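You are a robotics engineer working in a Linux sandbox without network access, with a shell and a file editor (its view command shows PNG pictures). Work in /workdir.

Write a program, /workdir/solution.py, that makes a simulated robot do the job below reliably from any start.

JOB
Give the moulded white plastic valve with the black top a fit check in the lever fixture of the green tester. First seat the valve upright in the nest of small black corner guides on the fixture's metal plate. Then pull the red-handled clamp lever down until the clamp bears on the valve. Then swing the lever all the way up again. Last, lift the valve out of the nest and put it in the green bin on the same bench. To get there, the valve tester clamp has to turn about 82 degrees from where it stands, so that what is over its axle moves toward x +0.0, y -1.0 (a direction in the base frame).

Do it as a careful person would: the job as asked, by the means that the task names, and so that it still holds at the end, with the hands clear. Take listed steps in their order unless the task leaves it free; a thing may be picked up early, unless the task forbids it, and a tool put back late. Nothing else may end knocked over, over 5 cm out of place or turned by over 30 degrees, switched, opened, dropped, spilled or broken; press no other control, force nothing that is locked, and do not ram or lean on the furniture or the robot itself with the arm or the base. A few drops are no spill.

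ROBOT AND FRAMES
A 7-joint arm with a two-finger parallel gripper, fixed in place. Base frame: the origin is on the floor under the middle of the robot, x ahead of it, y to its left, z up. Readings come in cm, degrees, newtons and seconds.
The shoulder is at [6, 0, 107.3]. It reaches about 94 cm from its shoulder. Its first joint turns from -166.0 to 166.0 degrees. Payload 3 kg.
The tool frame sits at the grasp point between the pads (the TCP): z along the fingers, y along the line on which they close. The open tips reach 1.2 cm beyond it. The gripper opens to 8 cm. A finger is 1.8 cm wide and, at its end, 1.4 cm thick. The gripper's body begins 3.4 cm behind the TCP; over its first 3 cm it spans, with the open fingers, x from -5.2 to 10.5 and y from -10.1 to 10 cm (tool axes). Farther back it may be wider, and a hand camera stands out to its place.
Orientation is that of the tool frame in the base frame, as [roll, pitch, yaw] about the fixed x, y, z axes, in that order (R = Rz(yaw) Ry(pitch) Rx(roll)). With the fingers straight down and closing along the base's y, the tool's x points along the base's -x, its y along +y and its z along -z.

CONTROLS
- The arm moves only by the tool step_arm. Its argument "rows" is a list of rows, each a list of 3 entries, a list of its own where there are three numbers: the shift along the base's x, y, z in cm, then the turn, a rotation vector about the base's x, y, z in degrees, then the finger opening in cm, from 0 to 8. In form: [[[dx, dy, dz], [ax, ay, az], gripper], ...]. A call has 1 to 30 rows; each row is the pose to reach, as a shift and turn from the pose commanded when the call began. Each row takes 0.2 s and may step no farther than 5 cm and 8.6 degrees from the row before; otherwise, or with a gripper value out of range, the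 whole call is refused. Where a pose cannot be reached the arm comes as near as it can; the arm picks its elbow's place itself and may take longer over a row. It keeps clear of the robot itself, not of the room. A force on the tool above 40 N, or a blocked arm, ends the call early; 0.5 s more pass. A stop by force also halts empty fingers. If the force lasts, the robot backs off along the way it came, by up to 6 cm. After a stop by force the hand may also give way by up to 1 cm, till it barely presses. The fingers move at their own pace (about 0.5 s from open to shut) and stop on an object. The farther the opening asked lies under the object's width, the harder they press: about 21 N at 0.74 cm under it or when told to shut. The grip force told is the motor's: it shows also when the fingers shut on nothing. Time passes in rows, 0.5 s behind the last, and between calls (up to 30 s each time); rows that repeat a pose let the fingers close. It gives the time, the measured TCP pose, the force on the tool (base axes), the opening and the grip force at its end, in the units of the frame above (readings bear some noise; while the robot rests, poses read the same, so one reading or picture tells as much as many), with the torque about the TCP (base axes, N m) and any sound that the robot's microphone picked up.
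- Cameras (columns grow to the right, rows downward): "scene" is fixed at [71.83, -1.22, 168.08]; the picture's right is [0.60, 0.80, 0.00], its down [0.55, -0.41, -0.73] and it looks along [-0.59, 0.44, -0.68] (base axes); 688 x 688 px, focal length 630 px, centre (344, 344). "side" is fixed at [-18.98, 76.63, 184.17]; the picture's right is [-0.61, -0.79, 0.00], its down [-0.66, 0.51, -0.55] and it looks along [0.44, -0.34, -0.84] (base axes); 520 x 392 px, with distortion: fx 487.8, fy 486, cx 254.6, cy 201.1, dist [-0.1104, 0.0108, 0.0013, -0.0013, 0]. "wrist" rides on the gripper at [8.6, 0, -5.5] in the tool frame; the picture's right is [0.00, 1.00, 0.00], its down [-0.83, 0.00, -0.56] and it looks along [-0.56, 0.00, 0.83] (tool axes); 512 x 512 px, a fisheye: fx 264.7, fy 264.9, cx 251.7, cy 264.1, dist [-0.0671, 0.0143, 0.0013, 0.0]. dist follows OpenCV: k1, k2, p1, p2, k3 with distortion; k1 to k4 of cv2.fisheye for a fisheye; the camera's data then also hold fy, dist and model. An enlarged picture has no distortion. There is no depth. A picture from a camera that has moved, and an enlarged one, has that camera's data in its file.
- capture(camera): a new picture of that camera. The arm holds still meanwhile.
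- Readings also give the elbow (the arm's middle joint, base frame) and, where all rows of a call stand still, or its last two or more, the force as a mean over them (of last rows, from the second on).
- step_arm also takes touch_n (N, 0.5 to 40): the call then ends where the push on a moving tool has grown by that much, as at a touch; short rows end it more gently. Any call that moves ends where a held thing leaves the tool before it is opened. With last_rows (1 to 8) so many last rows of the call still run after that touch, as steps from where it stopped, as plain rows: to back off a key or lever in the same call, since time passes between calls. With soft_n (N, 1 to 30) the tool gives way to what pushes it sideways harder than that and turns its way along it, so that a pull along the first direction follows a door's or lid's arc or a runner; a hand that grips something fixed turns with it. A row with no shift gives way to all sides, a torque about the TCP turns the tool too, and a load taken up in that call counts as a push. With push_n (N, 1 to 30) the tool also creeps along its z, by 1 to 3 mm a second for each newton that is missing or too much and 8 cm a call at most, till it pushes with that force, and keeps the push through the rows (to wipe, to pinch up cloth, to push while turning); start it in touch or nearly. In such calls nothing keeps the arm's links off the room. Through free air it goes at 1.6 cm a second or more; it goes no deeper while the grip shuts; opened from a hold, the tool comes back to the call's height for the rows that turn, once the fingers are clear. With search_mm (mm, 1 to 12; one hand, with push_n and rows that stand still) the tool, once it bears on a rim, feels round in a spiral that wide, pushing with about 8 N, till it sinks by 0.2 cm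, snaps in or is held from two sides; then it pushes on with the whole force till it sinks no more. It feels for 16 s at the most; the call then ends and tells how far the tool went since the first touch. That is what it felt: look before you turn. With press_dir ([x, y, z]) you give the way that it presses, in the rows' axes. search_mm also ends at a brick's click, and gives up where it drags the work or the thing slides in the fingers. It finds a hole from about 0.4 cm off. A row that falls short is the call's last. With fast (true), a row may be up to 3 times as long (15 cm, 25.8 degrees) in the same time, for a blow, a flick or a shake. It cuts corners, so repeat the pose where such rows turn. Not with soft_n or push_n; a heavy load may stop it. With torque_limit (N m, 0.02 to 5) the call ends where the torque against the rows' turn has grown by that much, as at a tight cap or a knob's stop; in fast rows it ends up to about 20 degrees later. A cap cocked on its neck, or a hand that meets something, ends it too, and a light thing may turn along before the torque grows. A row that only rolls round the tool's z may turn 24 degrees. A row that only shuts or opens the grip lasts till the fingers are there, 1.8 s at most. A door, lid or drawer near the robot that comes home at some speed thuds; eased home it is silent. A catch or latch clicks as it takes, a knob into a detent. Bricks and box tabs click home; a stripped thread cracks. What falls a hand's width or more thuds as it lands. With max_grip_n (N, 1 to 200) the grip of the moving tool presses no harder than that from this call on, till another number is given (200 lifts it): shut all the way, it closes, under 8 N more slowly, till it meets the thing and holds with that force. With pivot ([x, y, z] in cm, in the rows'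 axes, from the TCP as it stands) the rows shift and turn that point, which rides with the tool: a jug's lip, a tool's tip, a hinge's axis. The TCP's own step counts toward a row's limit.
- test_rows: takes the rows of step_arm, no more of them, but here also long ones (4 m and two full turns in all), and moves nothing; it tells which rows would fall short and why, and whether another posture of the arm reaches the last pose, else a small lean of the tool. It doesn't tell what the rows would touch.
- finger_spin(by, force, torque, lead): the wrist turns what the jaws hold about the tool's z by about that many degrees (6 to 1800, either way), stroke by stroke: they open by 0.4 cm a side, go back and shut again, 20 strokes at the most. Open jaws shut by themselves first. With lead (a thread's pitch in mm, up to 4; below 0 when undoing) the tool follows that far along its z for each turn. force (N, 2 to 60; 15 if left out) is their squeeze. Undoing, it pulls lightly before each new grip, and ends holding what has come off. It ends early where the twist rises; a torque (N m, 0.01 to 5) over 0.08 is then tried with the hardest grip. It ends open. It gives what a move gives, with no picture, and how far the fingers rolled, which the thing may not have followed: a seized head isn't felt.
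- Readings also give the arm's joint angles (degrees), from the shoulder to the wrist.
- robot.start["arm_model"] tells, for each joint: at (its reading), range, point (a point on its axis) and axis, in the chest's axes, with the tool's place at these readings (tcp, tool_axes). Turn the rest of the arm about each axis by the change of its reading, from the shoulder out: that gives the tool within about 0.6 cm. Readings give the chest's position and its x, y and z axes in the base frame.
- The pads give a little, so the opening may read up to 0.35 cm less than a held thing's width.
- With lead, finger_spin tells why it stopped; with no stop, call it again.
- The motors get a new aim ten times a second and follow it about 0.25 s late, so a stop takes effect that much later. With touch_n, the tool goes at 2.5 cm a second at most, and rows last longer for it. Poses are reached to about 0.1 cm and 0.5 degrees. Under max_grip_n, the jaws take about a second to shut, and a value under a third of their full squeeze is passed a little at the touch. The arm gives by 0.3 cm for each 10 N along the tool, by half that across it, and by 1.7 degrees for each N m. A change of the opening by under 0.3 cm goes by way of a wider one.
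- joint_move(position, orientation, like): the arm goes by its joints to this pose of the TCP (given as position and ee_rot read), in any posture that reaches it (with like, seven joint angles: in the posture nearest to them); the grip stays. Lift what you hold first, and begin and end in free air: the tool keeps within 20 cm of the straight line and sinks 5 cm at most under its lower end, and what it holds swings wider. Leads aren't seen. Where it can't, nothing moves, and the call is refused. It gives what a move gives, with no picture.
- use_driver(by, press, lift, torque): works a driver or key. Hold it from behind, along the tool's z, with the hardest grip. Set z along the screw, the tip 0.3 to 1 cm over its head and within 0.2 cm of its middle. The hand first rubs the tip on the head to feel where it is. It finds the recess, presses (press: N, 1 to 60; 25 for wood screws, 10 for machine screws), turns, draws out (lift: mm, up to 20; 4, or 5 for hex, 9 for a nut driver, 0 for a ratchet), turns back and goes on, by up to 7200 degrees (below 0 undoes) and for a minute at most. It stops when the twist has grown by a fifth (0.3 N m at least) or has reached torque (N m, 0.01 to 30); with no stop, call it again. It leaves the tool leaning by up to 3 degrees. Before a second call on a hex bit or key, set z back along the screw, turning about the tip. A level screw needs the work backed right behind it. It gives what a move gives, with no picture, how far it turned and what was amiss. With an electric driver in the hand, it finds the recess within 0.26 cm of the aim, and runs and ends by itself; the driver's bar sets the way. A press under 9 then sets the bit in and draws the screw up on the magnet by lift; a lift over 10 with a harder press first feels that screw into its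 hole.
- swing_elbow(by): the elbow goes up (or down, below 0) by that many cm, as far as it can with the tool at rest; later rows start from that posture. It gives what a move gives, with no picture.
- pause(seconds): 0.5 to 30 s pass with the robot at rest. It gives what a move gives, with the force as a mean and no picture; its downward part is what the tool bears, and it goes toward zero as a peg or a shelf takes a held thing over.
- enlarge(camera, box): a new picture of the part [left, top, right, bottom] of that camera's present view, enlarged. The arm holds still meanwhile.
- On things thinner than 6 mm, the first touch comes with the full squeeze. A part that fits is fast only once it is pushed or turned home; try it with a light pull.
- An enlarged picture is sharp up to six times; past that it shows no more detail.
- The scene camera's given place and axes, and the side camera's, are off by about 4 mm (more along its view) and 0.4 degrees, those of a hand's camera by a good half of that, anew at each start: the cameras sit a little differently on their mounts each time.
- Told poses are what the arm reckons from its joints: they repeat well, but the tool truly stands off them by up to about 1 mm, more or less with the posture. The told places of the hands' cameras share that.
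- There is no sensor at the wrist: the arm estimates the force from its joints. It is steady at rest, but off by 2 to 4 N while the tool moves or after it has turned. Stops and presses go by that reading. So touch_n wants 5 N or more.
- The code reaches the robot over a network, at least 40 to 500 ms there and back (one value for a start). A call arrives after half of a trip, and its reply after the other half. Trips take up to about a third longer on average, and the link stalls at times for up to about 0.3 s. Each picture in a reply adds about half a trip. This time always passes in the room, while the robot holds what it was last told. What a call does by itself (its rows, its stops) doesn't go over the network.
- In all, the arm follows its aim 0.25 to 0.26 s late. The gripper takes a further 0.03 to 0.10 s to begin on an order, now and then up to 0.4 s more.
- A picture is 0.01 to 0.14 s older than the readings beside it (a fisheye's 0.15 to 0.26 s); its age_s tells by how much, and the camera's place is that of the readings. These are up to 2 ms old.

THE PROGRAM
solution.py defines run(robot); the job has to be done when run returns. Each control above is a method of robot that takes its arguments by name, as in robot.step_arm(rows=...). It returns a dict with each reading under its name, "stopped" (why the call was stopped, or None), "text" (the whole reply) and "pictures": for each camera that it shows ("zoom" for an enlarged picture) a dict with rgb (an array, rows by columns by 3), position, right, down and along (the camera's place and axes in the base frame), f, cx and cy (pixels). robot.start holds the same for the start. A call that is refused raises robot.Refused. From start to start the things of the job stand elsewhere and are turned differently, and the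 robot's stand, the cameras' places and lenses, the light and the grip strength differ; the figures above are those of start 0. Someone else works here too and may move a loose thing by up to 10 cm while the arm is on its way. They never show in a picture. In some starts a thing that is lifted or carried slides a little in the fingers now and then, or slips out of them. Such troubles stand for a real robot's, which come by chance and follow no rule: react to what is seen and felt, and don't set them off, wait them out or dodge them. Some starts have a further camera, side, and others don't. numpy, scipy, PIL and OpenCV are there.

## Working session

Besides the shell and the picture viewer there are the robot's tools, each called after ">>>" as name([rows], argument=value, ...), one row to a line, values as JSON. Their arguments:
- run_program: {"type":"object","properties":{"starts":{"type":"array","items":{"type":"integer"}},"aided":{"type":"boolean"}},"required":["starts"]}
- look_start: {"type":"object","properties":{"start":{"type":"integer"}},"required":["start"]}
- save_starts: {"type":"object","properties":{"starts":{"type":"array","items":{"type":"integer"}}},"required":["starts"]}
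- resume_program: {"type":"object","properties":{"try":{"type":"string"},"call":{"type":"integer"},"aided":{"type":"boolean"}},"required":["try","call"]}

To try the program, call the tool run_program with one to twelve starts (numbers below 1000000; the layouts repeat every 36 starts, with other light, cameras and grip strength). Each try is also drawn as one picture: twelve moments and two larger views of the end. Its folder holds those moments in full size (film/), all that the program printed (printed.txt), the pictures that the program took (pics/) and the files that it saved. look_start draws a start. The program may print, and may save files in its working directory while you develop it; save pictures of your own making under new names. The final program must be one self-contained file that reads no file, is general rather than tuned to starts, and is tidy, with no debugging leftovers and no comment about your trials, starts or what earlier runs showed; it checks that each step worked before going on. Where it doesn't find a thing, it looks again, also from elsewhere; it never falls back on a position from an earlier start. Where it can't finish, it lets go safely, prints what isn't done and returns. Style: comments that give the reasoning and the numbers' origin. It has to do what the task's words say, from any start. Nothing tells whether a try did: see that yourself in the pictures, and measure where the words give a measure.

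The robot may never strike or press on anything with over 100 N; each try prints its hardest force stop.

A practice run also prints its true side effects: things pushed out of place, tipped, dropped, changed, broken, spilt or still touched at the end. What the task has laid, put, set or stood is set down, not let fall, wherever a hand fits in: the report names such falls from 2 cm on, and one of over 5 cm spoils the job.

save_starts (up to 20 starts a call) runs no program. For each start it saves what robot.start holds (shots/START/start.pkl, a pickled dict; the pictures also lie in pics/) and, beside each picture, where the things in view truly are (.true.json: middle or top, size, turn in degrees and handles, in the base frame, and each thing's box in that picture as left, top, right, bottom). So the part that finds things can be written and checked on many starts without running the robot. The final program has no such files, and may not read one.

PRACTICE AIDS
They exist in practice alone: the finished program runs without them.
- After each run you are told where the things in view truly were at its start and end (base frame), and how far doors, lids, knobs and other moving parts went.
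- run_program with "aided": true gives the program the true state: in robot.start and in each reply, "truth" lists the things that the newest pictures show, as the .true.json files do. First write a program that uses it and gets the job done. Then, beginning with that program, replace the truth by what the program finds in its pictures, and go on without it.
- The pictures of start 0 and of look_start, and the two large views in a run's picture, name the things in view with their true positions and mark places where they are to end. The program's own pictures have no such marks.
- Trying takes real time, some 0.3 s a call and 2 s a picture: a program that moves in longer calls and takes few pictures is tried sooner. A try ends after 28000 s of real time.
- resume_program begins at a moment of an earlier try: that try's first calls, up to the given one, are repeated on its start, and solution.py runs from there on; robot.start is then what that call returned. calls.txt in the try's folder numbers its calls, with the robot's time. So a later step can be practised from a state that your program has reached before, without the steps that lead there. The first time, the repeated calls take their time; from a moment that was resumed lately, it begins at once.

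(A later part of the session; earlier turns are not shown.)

```bash
cd /workdir && ls && cat build.sh && cat dev/a_see.py
```

```text
build.sh
dev
pics
runs
shots
solution.py
start0
tab2.py
tabulate.py
#!/bin/bash
cd /workdir; cat dev/a_see.py dev/b_plan.py dev/c_job.py > dev/main.py
if [ "$1" = final ]; then cp dev/main.py solution.py; else cat dev/main.py dev/z_debug.py > solution.py; fi
python -c "import solution" && wc -l dev/main.py
"""Fit check of a solenoid valve in the lever fixture of the green tester.

The program finds things by fitting small coloured models of them to its pictures, keeps a height map of the
bench to plan grasps and routes on, and looks at the outcome of every step before it goes on to the next.

Lengths are cm, angles degrees and forces N. Sizes of things were measured in pictures of them. The "nest frame"
has its origin in the middle of the nest on the plate's top, x toward the tester, y toward the lever's post.
"""
import itertools
from functools import partial

import cv2
import numpy as np
from numpy.linalg import inv, norm
from scipy.spatial.transform import Rotation


class Trouble(Exception):
    """The job cannot go on; the text says why."""


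# ---------------------------------------------------------------- poses (4 x 4 matrices)
def shift(x=0.0, y=0.0, z=0.0):
    pose = np.eye(4)
    pose[:3, 3] = x, y, z
    return pose


def turn(axes, angles):
    pose = np.eye(4)
    pose[:3, :3] = Rotation.from_euler(axes, angles, degrees=True).as_matrix()
    return pose


def apply(pose, points):
    """Points (N x 3) moved by one pose, or by each of many."""
    return points @ np.swapaxes(pose[..., :3, :3], -1, -2) + pose[..., None, :3, 3]


def between(a, b):
    """The shift and the rotation vector, in base axes, that lead from pose a to pose b."""
    return b[:3, 3] - a[:3, 3], Rotation.from_matrix(b[:3, :3] @ a[:3, :3].T).as_rotvec(degrees=True)


def near(a, b, distance, angle):
    by, rotation = between(a, b)
    return norm(by) <= distance and norm(rotation) <= angle


def moved(pose, by, rotation=(0, 0, 0)):
    """The pose shifted, and turned about its own origin, in base axes (one, or many at once)."""
    out = pose.copy()
    out[..., :3, 3] += by
    out[..., :3, :3] = Rotation.from_rotvec(rotation, degrees=True).as_matrix() @ pose[..., :3, :3]
    return out


def raised(pose, height):
    return moved(pose, np.multiply.outer(height, (0, 0, 1)))


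def wrap(angle, low=-180):
    return (angle - low) % 360 + low


def grid(xs, ys, step):
    return list(itertools.product(np.arange(xs[0], xs[1] + 0.01, step), np.arange(ys[0], ys[1] + 0.01, step)))


def inside(points, box):
    """A box is a (low, high) pair for each axis."""
    low, high = np.transpose(box)
    return np.all((points >= low) & (points <= high), axis=-1)


# ---------------------------------------------------------------- what things look like
# Colours are boxes of logarithmic tones relative to the grey bench, so that exposure and colour cast drop out.
COLOURS = {
    # name:   brightness    yellowness     greenness      softness of the box's edge in the two hues
    "red":   ((-3.0, 1.0), (0.05, 2.00), (-3.0, -0.55), 0.15),
    "brass": ((-2.0, 1.0), (0.40, 2.00), (-0.45, 0.15), 0.15),
    "teal":  ((-1.6, 0.5), (-0.2, 0.04), (0.18, 0.90), 0.04),
    "green": ((-3.5, 1.0), (0.03, 0.70), (0.13, 3.00), 0.03),
    "blue":  ((-3.0, 0.2), (-2.0, -0.28), (0.10, 0.90), 0.15),
    "black": ((-4.0, -0.55), (-0.2, 0.26), (-0.15, 0.42), 0.06),  # in the bin it takes on some green
    "gloss": ((-4.0, -0.35), (-0.2, 0.16), (-0.15, 0.32), 0.06),  # black that mirrors the ceiling
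    "cream": ((-1.0, 1.0), (0.03, 0.22), (-0.12, 0.30), 0.025),
    "paper": ((-0.8, 1.5), (-0.3, 0.30), (-0.25, 0.40), 0.06),
}
GREY = (4.2, 6), (-0.3, 0.3), (-0.2, 0.15), (0, 255)  # what may be bare bench: the raw tones and the top channel


def patches(colour, points, normals, area):
    """Rows of a surface model: a point, its normal times the area it stands for, and its colour's number."""
    normals = np.broadcast_to(normals, points.shape) * area
    return np.c_[points, normals, np.full(len(points), list(COLOURS).index(colour))]


def spread(low, high, step):
    count = max(1, round((high - low) / step))
    return low + (np.arange(count) + 0.5) * (high - low) / count


def block(colour, x, y, z, step, weight=1.0):
    spans, faces = [sorted(x), sorted(y), sorted(z)], []
    for axis, side in itertools.product(range(3), range(2)):
        ticks = [[s[side]] if i == axis else spread(*s, step) for i, s in enumerate(spans)]
        points = np.array(list(itertools.product(*ticks)))
        area = np.prod([s[1] - s[0] for i, s in enumerate(spans) if i != axis])
        faces.append(patches(colour, points, np.eye(3)[axis] * (2 * side - 1), weight * area / len(points)))
    return np.vstack(faces)


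def rod(colour, pose, radius, z, step):
    """A round bar along the z axis of the pose, with both its ends."""
    def ring(r):
        return np.array([[r * np.cos(a), r * np.sin(a), 0] for a in spread(0, 2 * np.pi, step / r)])

    side = np.vstack([ring(radius) + [0, 0, h] for h in spread(*z, step)])
    disc = np.vstack([ring(r) for r in spread(0, radius, step)])
    rows = [patches(colour, side, side * [1, 1, 0] / radius, 2 * np.pi * radius * (z[1] - z[0]) / len(side))]
    rows += [patches(colour, disc + [0, 0, h], [0, 0, way], np.pi * radius ** 2 / len(disc))
             for h, way in zip(z, (-1, 1))]
    rows = np.vstack(rows)
    return np.c_[apply(pose, rows[:, :3]), rows[:, 3:6] @ pose[:3, :3].T, rows[:, 6]]


def painted(rows, **boxes):
    """The surface points within the boxes get the colour that these are named by."""
    for colour in boxes:
        for box in boxes[colour]:
            rows[inside(rows[:, :3], box), 6] = list(COLOURS).index(colour)
    return rows


class Shape:
    """Coloured surface points. `solids` hide what lies behind them; `blank` boxes are left out (labels, seams)."""

    def __init__(self, parts, solids=(), blank=()):
        rows = np.vstack(parts).astype(np.float32)
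        for box in blank:
            rows = rows[~inside(rows[:, :3], box)]
        self.points, self.normals, self.colours = rows[:, :3], rows[:, 3:6], rows[:, 6]
        # A shade smaller than their faces, so that a solid does not hide its own front.
        self.solids = [np.float32(np.transpose(box) + [[0.03], [-0.03]]) for box in solids]


BENCH_Z = 85.0  # the bench's top over the floor
PLATE = 2.0     # the fixture's plate over the bench

# The valve, about its centre: x along the two hose barbs, z up through the black coil.
FOOT = 3.3
BODY = (-1.93, 1.93), (-1.63, 1.63), (-FOOT, -0.7)
COIL = (-1.55, 1.55), (-1.45, 1.45), (-0.65, 2.8)
BARBS = (-4.2, 4.2), (-0.5, 0.5), (-2.4, -1.4)
LABEL = (-1.2, 1.2), (-1.5, -1.4), (0.45, 1.7)  # on the coil's front; its two brass terminals are on the back
TOP = *COIL[:2], (2.7, 3)
NUT = (-0.55, 0.55), (-0.55, 0.55), (2.7, 3)
VALVE = Shape([block("cream", *BODY, 0.45), painted(block("black", *COIL, 0.4), gloss=[TOP], paper=[LABEL, NUT])]
              + [rod("cream", shift(z=-1.9) @ turn("y", 90 * side), 0.7, (1.93, 4.2), 0.4) for side in (-1, 1)]
              + [block("brass", (0.4 * side, 0.8 * side), (1.5, 2.35), (1.05, 1.15), 0.4) for side in (-1, 1)],
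              solids=[BODY, COIL], blank=[(*COIL[:2], (-0.8, -0.6))])
# Its ways to rest: upright, on its front or back, or on a barb's tip and the coil's edge; each turned all round.
RESTS = np.array([turn("z", yaw) @ turn(axis, tilt) for yaw in range(0, 360, 30)
                  for axis, tilt in (("x", 0), ("x", 90), ("x", -90), ("y", 120), ("y", -120))])

# The fixture, in the nest frame. The lever's angle counts up from the level.
PIVOT = shift(0, 7.5, 8.8)
LEVER_UP = 85.0


def lever(angle):
    """The lever's frame; its handle points along -y."""
    return PIVOT @ turn("x", -angle)


BLOCKS = [((6.5, 9.9), (-1.6, 1.6), (0, 3.3)), ((-9.9, -6.5), (-1.6, 1.6), (0, 3.3))]
GUIDES = [(np.multiply(x, sx), np.multiply(y, sy), (0, 0.4)) for sx in (-1, 1) for sy in (-1, 1)
          for x, y in (((5.0, 5.7), (1.1, 3.2)), ((3.6, 5.0), (2.5, 3.2)))]
HANDLE = Shape([rod("red", turn("x", 90), 1.08, (12.0, 20.3), 0.6)])
# From afar: the red handle, the brass blocks and the tester's lid.
TESTER = Shape([rod("red", lever(LEVER_UP) @ turn("x", 90), 1.08, (12.0, 20.3), 1.4)]
               + [block("brass", *box, 1.2) for box in BLOCKS]
               + [block("teal", (13.3, 35.7), (-6.5, 10.3), (17.9, 18), 2.5, weight=0.2)])
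NEST = Shape([block("black", *box, 0.2) for box in GUIDES] + [block("brass", *box, 0.5, weight=0.3) for box in BLOCKS],
             solids=BLOCKS, blank=[((-6, 6), (-4, 4), (-1, 0.01))])

# The other loose things, about the middle of their feet: a blue hose cuff, and the bin.
CUFF = Shape([rod("blue", np.eye(4), 2.2, (0, 5.5), 0.7)])


def bin_shape():
    """A green box of 14 x 20 x 6 whose rim slopes down to 2.7 at its labelled -y end."""
    box = block("green", (-7, 7), (-10, 10), (0, 6), 1.0)
    # Only its outline tells where it is, so the outermost points of each face are moved right onto the edges.
    for axis, (low, high) in enumerate(((-7, 7), (-10, 10), (0, 6))):
        box[:, axis] = np.interp(box[:, axis], (low + 0.5, high - 0.5), (low, high))
    rim = np.interp(box[:, 1], (-10, -5), (2.7, 6))
    top = box[:, 5] > 0
    sloping = top & (rim < 6)
    box[top, 2] = rim[top]
    box[sloping, 4] = -box[sloping, 5] * (6 - 2.7) / 5
    return Shape([box[box[:, 2] <= rim]], blank=[((-6, 6), (-11, -9.9), (0.3, 2.4))])


BIN = bin_shape()


# ---------------------------------------------------------------- finding things in pictures
class View:
    """A picture turned into evidence, from -1 to 1, for each colour. Brightness and colour cast are taken from
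    the grey pixels, by preference at the `ground` points; a close view may be given the `tint` of a wide one."""

    def __init__(self, picture, ground=None, tint=None):
        self.lens = picture
        self.position = np.array(picture["position"], float)
        self.axes = np.array([picture[k] for k in ("right", "down", "along")], float)
        rgb = cv2.GaussianBlur(picture["rgb"].astype(np.float32), (0, 0), 1.0)
        self.height, self.width = rgb.shape[:2]
        red, green, blue = cv2.split(np.log(rgb + 8))  # the 8 keeps the grain of dark pixels down
        tones = np.dstack([(red + green + blue) / 3, 0.4 * red + 0.6 * green - blue, green - red, rgb.max(axis=2)])

        sample = tones[::4, ::4].reshape(-1, 4)
        if ground is not None:
            on_ground = self.read(tones, ground[None])[0]
            sample = on_ground if inside(on_ground, GREY).sum() > 30 else sample
        sample = sample[inside(sample, GREY)] if inside(sample, GREY).any() else sample
        unclipped = sample[sample[:, 3] <= max(240, np.percentile(sample[:, 3], 5))]
        self.tint = np.median(unclipped[:, 1:3], axis=0) if tint is None else tint
        tones = tones[..., :3] - np.r_[np.median(sample[:, 0]), self.tint].astype(np.float32)

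        lit = np.ones(red.shape, np.float32)
        if picture.get("model") == "fisheye":  # its corners are black and tell nothing
            v, u = np.indices(red.shape)
            lit[np.hypot(u - picture["cx"], v - picture["cy"]) > picture["f"]] = 0
        self.evidence = {}
        for name, (*box, soft) in COLOURS.items():
            low, high = np.float32(np.transpose(box))
            depth = np.minimum(tones - low, high - tones) / np.float32([0.2, soft, soft])
            self.evidence[name] = np.clip(depth.min(axis=2), -1, 1) * lit
        self.evidence["cream"] *= np.clip((252 - rgb.max(axis=2)) / 10, 0, 1)  # a burnt-out pixel has no hue
        self.stack = np.vstack(list(self.evidence.values()))

    def without_hand(self):
        """The hand camera's view with no evidence on the palm at its bottom and the fingers in its middle."""
        v, u = np.indices((self.height, self.width))
        right, down = (u - self.lens["cx"]) / self.lens["f"], (v - self.lens["cy"]) / self.lens["f"]
        self.stack *= np.tile(down < np.where(abs(right) < 0.47, -0.07, 0.42), (len(COLOURS), 1))
        return self

    def project(self, points):
        lens, kind = self.lens, points.dtype
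        x, y, z = np.moveaxis((points - self.position.astype(kind)) @ self.axes.T.astype(kind), -1, 0)
        k = lens.get("dist")
        if lens.get("model") == "fisheye":
            r = np.hypot(x, y) + 1e-6
            t = np.arctan2(r, z)
            scale = t * (1 + t * t * (k[0] + t * t * (k[1] + t * t * k[2]))) / r
        else:
            z = np.maximum(z, 1e-3)
            scale = 1 / z
            if k is not None:  # the polynomial is held still outside the picture, where it would fold back
                r2 = np.minimum((x * x + y * y) / (z * z), 1.5)
                scale = scale * (1 + r2 * (k[0] + r2 * k[1]))
        return lens["cx"] + lens["f"] * scale * x - 0.5, lens["cy"] + lens.get("fy", lens["f"]) * scale * y - 0.5

    def read(self, image, points, layer=0):
        """The image's values where the points fall, 0 off the picture; `layer` picks from a stack of images."""
        u, v = self.project(points)
        off = (v < 0) | (v > self.height - 1)
        u, v = np.where(off, -9, np.clip(u, -9, 9999)), np.where(off, 0, v) + layer * self.height
        return cv2.remap(image, np.float32(u), np.float32(v), cv2.INTER_LINEAR)


def agreement(shape, views, poses, penalty=1.0):
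    """For each pose, the evidence summed over the shape's outline (its score) and averaged over it (its quality).
    The score is highest where the outline covers all of the right colours and nothing else. `penalty` is the most
    that a point of the wrong colour may count against it: 0 for a thing that may be partly hidden."""
    poses = np.float32(poses)
    if len(poses) > 1000:  # in batches, to spare memory
        return np.hstack([agreement(shape, views, poses[i:i + 1000], penalty) for i in range(0, len(poses), 1000)])
    world = apply(poses, shape.points)
    score, size = 0, 1e-9
    for view in views:
        eye = np.einsum("kji,kj->ki", poses[:, :3, :3], np.float32(view.position) - poses[:, :3, 3])
        sight = [eye[:, i, None] - shape.points[:, i] for i in range(3)]
        solid_angle = (np.maximum(sum(s * n for s, n in zip(sight, shape.normals.T)), 0)
                       / sum(s * s for s in sight) ** 1.5)
        for low, high in shape.solids:  # drop the points whose line of sight runs through a solid
            enter, leave = 0, 1
            for i in range(3):
                a, b = ((side[i] - shape.points[:, i]) / (sight[i] + 1e-9) for side in (low, high))
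                enter, leave = np.maximum(enter, np.minimum(a, b)), np.minimum(leave, np.maximum(a, b))
            solid_angle *= enter >= leave
        evidence = np.maximum(view.read(view.stack, world, shape.colours), -penalty)
        score = score + (solid_angle * evidence).sum(axis=1)
        size = size + solid_angle.sum(axis=1)
    return np.array([score, score / size])


def fit(shape, views, guesses, slack, swivel, settle=np.array, axes=np.eye(3), keep=24, rounds=16, penalty=1.0):
    """The best pose and its quality. The best guesses are shaken, ever more finely, by `slack` along and
    `swivel` about the `axes`; `settle` puts each trial pose on its support."""
    random = np.random.default_rng(0)
    poses = settle(np.array(guesses))
    scores = agreement(shape, views, poses, penalty)[0]
    for i, scale in enumerate(np.geomspace(1, 0.03, rounds)):
        poses = poses[np.argsort(-scores)[:max(2, round(keep * 0.8 ** i))]]
        tries = max(40, 240 // len(poses))
        noise = random.normal(size=(len(poses), tries, 6)) * np.r_[slack, swivel] * scale
        noise[:, 0] = 0
        noise = noise.reshape(-1, 6)
        family = settle(moved(np.repeat(poses, tries, axis=0), noise[:, :3] @ axes.T, noise[:, 3:] @ axes.T))
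        marks = agreement(shape, views, family, penalty)[0].reshape(len(poses), tries)
        poses, scores = family[np.arange(len(poses)) * tries + marks.argmax(axis=1)], marks.max(axis=1)
    best = poses[scores.argmax()]
    return best, agreement(shape, views, [best], penalty)[1, 0]


# A thing in plain view has a quality of 0.5 and more; a fit to something else seldom passes 0.3.
SEEN = 0.3
```

```bash
cd /workdir && cat dev/b_plan.py
```

```text
# ---------------------------------------------------------------- the hand, and the room it needs
SHOULDER = np.array([6.0, 0.0, 107.3])


def hand(lean=0.0):
    """Fingers down and closing along x, the camera on the -y side; the wrist leans that way by `lean`."""
    return turn("x", lean) @ turn("z", 90) @ turn("y", 180)


def bearing(x, y):
    """The turn about z that points the y axis away from the shoulder at this place."""
    return np.degrees(np.arctan2(y, x - SHOULDER[0])) - 90


def twist(tools):
    """The hand's turn against the arm. The last joint allows about -120 to 210, so the count breaks beyond."""
    heading = np.degrees(np.arctan2(-tools[..., 1, 1], -tools[..., 0, 1]))
    return wrap(heading - bearing(tools[..., 0, 3], tools[..., 1, 3]), low=-150)


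def cramp(tools):
    """How much nearer than 36 the wrist, 20.7 behind the TCP, is to the shoulder. From there on the arm eases its
    folded elbow by swinging it aside, toward the stand's mast; at about 29 the elbow folds no farther."""
    return np.maximum(36 - norm((tools @ shift(z=-20.7))[..., :3, 3] - SHOULDER, axis=-1), 0)


def blend(a, b, step, angle, length=0):
    """Tool poses from a to b, both included, at most `step` and `angle` apart (and enough for a way of `length`).
    The turn about the vertical goes the way round that the last joint allows, which may be the longer one."""
    swing = twist(b) - twist(a) + wrap(bearing(*b[:2, 3]) - bearing(*a[:2, 3]))
    by, tilt = between(a, moved(b, 0, (0, 0, -swing)))
    count = int(max(norm(by) / step, length / step, (abs(swing) + norm(tilt)) / angle)) + 1
    share = np.linspace(0, 1, count + 1)[:, None]
    return moved(moved(np.repeat(a[None], count + 1, axis=0), share * by, share * tilt), 0, share * (0, 0, swing))


def edges(*boxes):
    """Points at most 1 cm apart on the edges of the boxes."""
    return np.array([point for box in boxes for axis in range(3) for point in itertools.product(
        *(np.linspace(*s, int(abs(s[1] - s[0])) + 2) if i == axis else s for i, s in enumerate(box)))])


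OPEN = 6.0  # the coil is 3.2 wide, which leaves 1.4 to either finger
HAND_HULL = edges(((-0.9, 0.9), (-4.4, 4.4), (-0.7, 1.2)),      # finger tips, opened that far
                  ((-0.9, 0.9), (-5.6, 5.6), (-3.4, -2.2)),     # knuckles
                  ((-3.2, 3.2), (-10.1, 10.1), (-10.0, -3.4)),  # palm
                  ((-5.2, -3.2), (-3.0, 3.0), (-10.0, -4.0)),   # the bulge on its back
                  ((7.0, 10.5), (-2.5, 2.5), (-8.0, -4.5)),     # camera
                  ((-4.5, 4.5), (-4.5, 4.5), (-31.0, -10.0)))   # wrist
VALVE_HULL = edges(BODY, COIL, BARBS)


def load(grasp):
    """The hull of the hand with the valve in it. A grasp is the tool's pose in the valve's frame."""
    return np.vstack([HAND_HULL, apply(inv(grasp), VALVE_HULL)])


# The coil is pinched 1.5 over the valve's centre, so that the fingers stay above the barbs. With a lean of 14 the
# hand's back clears the raised lever at the nest, and the camera still clears the bin's rim. Leans of 44 and -66
# reach both a lying valve and a standing one, so they stand it up. Across the barbs (90, 270) the pads would meet
# the terminals, and a shallow pinch holds less well: both cost extra.
LEAN = 14
GRASPS = [(abs(lean - LEAN) / 12 + 8 * (side % 180 > 0) + 3 * shallow,
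           turn("z", side) @ shift(z=1.5) @ hand(lean) @ shift(z=-shallow))
          for side in (0, 90, 180, 270) for shallow in (0, 0.7, 1.3)
          for lean in (LEAN, 0, -14, 28, -30, 44, -48, -66, -74, 80, -90, 95)]


# Where the wide palm has no room, the hand comes in askew by so much, and the closing pads turn the valve square.
SKEWS = np.array([0, -15, 15, -30, 30])


def serves(grasp, rest):
    """Whether the hand is clear of a flat support on which the valve rests like this."""
    return apply(rest @ grasp, HAND_HULL)[:, 2].min() > apply(rest, VALVE_HULL)[:, 2].min() + MARGINS[-1]


def standoff(tool):
    """Back along the fingers till they are clear of the valve, and the camera sees it between them."""
    return tool @ shift(z=-7)


def way_out(tool):
    """Straight up off the support, then back along the fingers, away from the lever. That ends at the height for
    carrying, 3.2: a valve that slips from there lands below the finger tips and has not far to fall."""
    return [raised(tool, 1.2), raised(tool, 1.2) @ shift(z=-2.1)]


# ---------------------------------------------------------------- the bench
# Boxes as (x, y, top), in the frames of their things.
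PLATE_BOX = (-11, 11), (-12, 12), 0
FIXED = [PLATE_BOX,
         *((sorted(x), sorted(y), z[1]) for x, y, z in GUIDES),
         ((6, 9.9), (-1.6, 1.6), 3.3), ((-9.9, -6), (-1.6, 1.6), 3.3),  # brass blocks with their sealing cups
         ((-3, 3), (5.8, 12), 11), ((-1.5, 1.5), (5, 9), 29),           # the post and the raised lever
         ((-10.7, -5.3), (6.5, 9.5), 15),                               # pressure gauge
         ((11.3, 38.5), (-9, 11), 18.5), ((14, 36), (0, 4), 23),        # the tester with its knobs, and its handle
         ((61, 100), (-35, 14), 4),                                     # turntable
         ((-60, 100), (14, 40), 60)]                                    # the rail and the shelf at the back
BIN_FLOOR = (-7, 7), (-10, 10), 0.3
BIN_WALLS = [((-7, -6.7), (-10, 10), 6), ((6.7, 7), (-10, 10), 6), ((-7, 7), (9.7, 10), 6), ((-7, 7), (-10, -9.7), 6)]
CUFF_BOX = (-2.2, 2.2), (-2.2, 2.2), 5.5
VALVE_BOX = (-4.2, 4.2), (-4.2, 4.2), 4.2  # about its centre, however it lies
WORK_AREA = (-19, 60), (-37, -8)           # the free part of the bench, in the nest frame
VALVE_AREA = WORK_AREA[0], (-37, 5)        # the same with the plate

# Things are located to about 0.4. Keep well off them where there is room, and at least that far where there isn't.
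MARGINS = 1.6, 1.0, 0.4


class HeightMap:
    """The tops of boxes, each given with its frame, over the bench; all are grown by the margin."""
    CELL, REACH = 0.2, 125

    def __init__(self, boxes, margin=0.0):
        size = int(2 * self.REACH / self.CELL)
        self.tops, self.margin = np.full((size, size), BENCH_Z, np.float32), margin
        for pose, (x, y, top) in sorted(boxes, key=lambda item: item[0][2, 3] + item[1][2]):
            x, y = np.add(x, (-margin, margin)), np.add(y, (-margin, margin))
            corners = apply(pose, np.array([(x[i], y[j], top) for i, j in ((0, 0), (1, 0), (1, 1), (0, 1))]))
            cv2.fillConvexPoly(self.tops, self.cells(corners), float(corners[0, 2]))

    def cells(self, points):
        return np.clip(np.int32((points[..., :2] + self.REACH) / self.CELL), 0, len(self.tops) - 1)

    def rise(self, poses, hull):
        """How far each pose has to go up for the hull to be clear; below 0, how far it may come down."""
        points = apply(np.float32(poses), np.float32(hull))
        cells = self.cells(points)
        return (self.tops[cells[..., 1], cells[..., 0]] + self.margin - points[..., 2]).max(axis=-1)

    def settle(self, valves):
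        """Poses of the valve moved up or down till it rests on what is under it."""
        return raised(valves, self.rise(valves, VALVE_HULL))


class Bench:
    """Where the fixture, the bin and the cuff stand, and the ways between them."""

    def __init__(self, nest):
        self.nest, self.bin, self.cuff = nest, None, None

    def spots(self, area, step):
        return apply(self.nest, np.array([(x, y, -PLATE) for x, y in grid(*area, step)]))

    def confine(self, poses, area):
        """Each pose shifted to the nearest place in the area. Beyond the bench's edges lie a cream floor, a black
        stand and a blue cabinet, which would pass for the things that are sought."""
        places = (inv(self.nest) @ poses)[:, :2, 3]
        return moved(poses, (np.clip(places, *np.transpose(area)) - places) @ self.nest[:3, :2].T)

    def floors(self):
        return HeightMap([(self.nest, PLATE_BOX)] + ([] if self.bin is None else [(self.bin, BIN_FLOOR)]))

    def maps(self, valve=None):
        """Height maps from the widest margin to the narrowest, with the valve in them if it is to be avoided."""
        boxes = [(self.nest, box) for box in FIXED]
        if self.bin is not None:
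            boxes += [(self.bin, box) for box in (BIN_FLOOR, *BIN_WALLS)]
        if self.cuff is not None:
            boxes.append((self.cuff, CUFF_BOX))
        if valve is not None:
            boxes.append((shift(*valve[:3, 3]), VALVE_BOX))
        return [HeightMap(boxes, margin) for margin in MARGINS]

    def route(self, start, end, hull, valve=None):
        """Tool poses from start to end that climb over what they must, and go round it where that is cheaper."""
        maps = self.maps(valve)
        heights = next((m for m in maps if m.rise([start, end], hull).max() <= 0), maps[-1])

        def course(vias):
            corners = np.array([start[:2, 3], *vias, end[:2, 3]])
            along = np.r_[0, np.cumsum(norm(np.diff(corners, axis=0), axis=1) + 1e-6)]
            poses = blend(start, end, 1.5, 5, along[-1])
            for axis in range(2):
                poses[:, axis, 3] = np.interp(np.linspace(0, along[-1], len(poses)), along, corners[:, axis])
            # Ramps, since the arm rounds off sharp corners. One cm of extra height costs as much as the way itself.
            steps = np.arange(len(poses))
            rise = (np.maximum(heights.rise(poses, hull), 0) - 1.2 * abs(steps - steps[:, None])).max(axis=1)
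            poses = raised(poses, rise)
            return along[-1] * (1 + rise.mean() + (cramp(poses) ** 2).mean() / 10) + 3 * len(vias), poses

        # Detours keep off the tester's knobs, and 5 cm inside the bench's edges, where a slipping valve is safe.
        vias, points = [], self.spots(((-15, 55), (-33, -18)), 5)[:, :2]
        for _ in range(2):
            choices = [vias[:i] + [point] + vias[i:] for point in points for i in range(len(vias) + 1)]
            vias = min([vias] + choices, key=lambda choice: course(choice)[0])
        return [*course(vias)[1], end]


def tightness(maps, poses, hull):
    """For each pose, how many of the margins the hull does not keep; endless if it keeps none."""
    broken = sum(heights.rise(poses, hull) > 0 for heights in maps)
    return np.where(broken == len(maps), np.inf, broken)


def effort(maps, tools):
    """The cost of each tool pose at the valve, with the way in to it: for lack of room, and for nearing the limits
    of the last joint and the elbow."""
    way_in = np.array([tools, tools @ shift(z=-3), standoff(tools)])
    fold = cramp(way_in).max(axis=0)
    return (tightness(maps, way_in, HAND_HULL).max(axis=0) + (twist(tools) / 100) ** 2
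            + np.where(fold < 6, fold ** 2 / 12, np.inf))


def cheapest(choices, count):
    """Choices are tuples that begin with their cost."""
    return sorted((choice for choice in choices if np.isfinite(choice[0])), key=lambda choice: choice[0])[:count]


# ---------------------------------------------------------------- the arm
# Joint angles that lead the elbow up, back and round the stand's mast, when the arm begins wrapped round it.
ROUND_THE_MAST = [(110, -40, 60, 80, 20, 125, 100), (150, -55, 0, 90, 0, 140, 90), (150, -70, 0, 110, 0, 140, 90),
                  (60, -70, 0, 110, 0, 140, 60), (60, -30, 0, 105, 0, 105, 30)]
OFF_THE_MAST = 20, 10, 20, -20, 0, 10, 0  # a first step that takes the forearm away from it


class Arm:
    def __init__(self, robot):
        self.robot, self.opening = robot, OPEN
        self.note(robot.start)

    def note(self, reply):
        self.pose = shift(*reply["position"]) @ turn("xyz", reply["ee_rot"])
        self.width, self.stopped = reply["width"], reply["stopped"]
        self.force, self.joints = np.array(reply["contact_force"]), np.array(reply["joint angles"])

    def path(self, waypoints, step, angle):
        corners = [self.pose, *waypoints]
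        return [pose for a, b in zip(corners, corners[1:]) for pose in blend(a, b, step, angle)[1:]]

    def rows(self, poses):
        return [[*(part.tolist() for part in between(self.pose, pose)), self.opening] for pose in poses]

    def reaches(self, *waypoints):
        return not self.robot.test_rows(rows=self.rows(self.path(waypoints, 30, 60))).get("would fall short")

    def follow(self, *waypoints, step=3.0, **limits):
        """Go through the waypoints in straight lines; False if the arm was stopped or fell short."""
        poses = self.path(waypoints, step, 7)
        while poses:
            # 20 rows stay under half a turn. The last is repeated, so that the arm has caught up when it answers.
            part, poses = poses[:20], poses[20:]
            self.note(self.robot.step_arm(rows=self.rows(part + part[-1:]), **limits))
            if self.stopped or not near(self.pose, part[-1], 0.7, 1.5):
                return False
        return True

    def feel(self, *waypoints, force):
        """Creep through the waypoints; True if that ended at a touch."""
        return not self.follow(*waypoints, step=0.4, touch_n=force) and bool(self.stopped)

    def fingers(self, opening, squeeze=200):
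        self.opening = opening
        self.note(self.robot.step_arm(rows=self.rows([self.pose]), max_grip_n=squeeze))

    def rest(self, seconds):
        self.note(self.robot.pause(seconds=seconds))

    def posture(self, joints):
        """Go to these joint angles, by way of the tool pose that the arm's model gives for them."""
        start, model = self.robot.start, self.robot.start["arm_model"]
        pose = shift(*start["chest position"])
        pose[:3, :3] = np.transpose(start["chest axes"])
        for at, point, axis, angle in zip(model["at"], model["point"], model["axis"], joints):
            rotation = np.divide(axis, norm(axis)) * (angle - at)
            pose = pose @ moved(shift(*point), 0, rotation) @ inv(shift(*point))
        angles = Rotation.from_matrix(pose[:3, :3] @ np.transpose(model["tool_axes"])).as_euler("xyz", degrees=True)
        self.note(self.robot.joint_move(position=apply(pose, np.array([model["tcp"]]))[0].tolist(),
                                        orientation=angles.tolist(), like=[float(angle) for angle in joints]))

    def unwind(self):
        for joints in (self.joints + OFF_THE_MAST, *ROUND_THE_MAST):
            try:
                self.posture(joints)
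            except self.robot.Refused:
                continue  # nothing has moved, and the next posture may be reached from here as well
```

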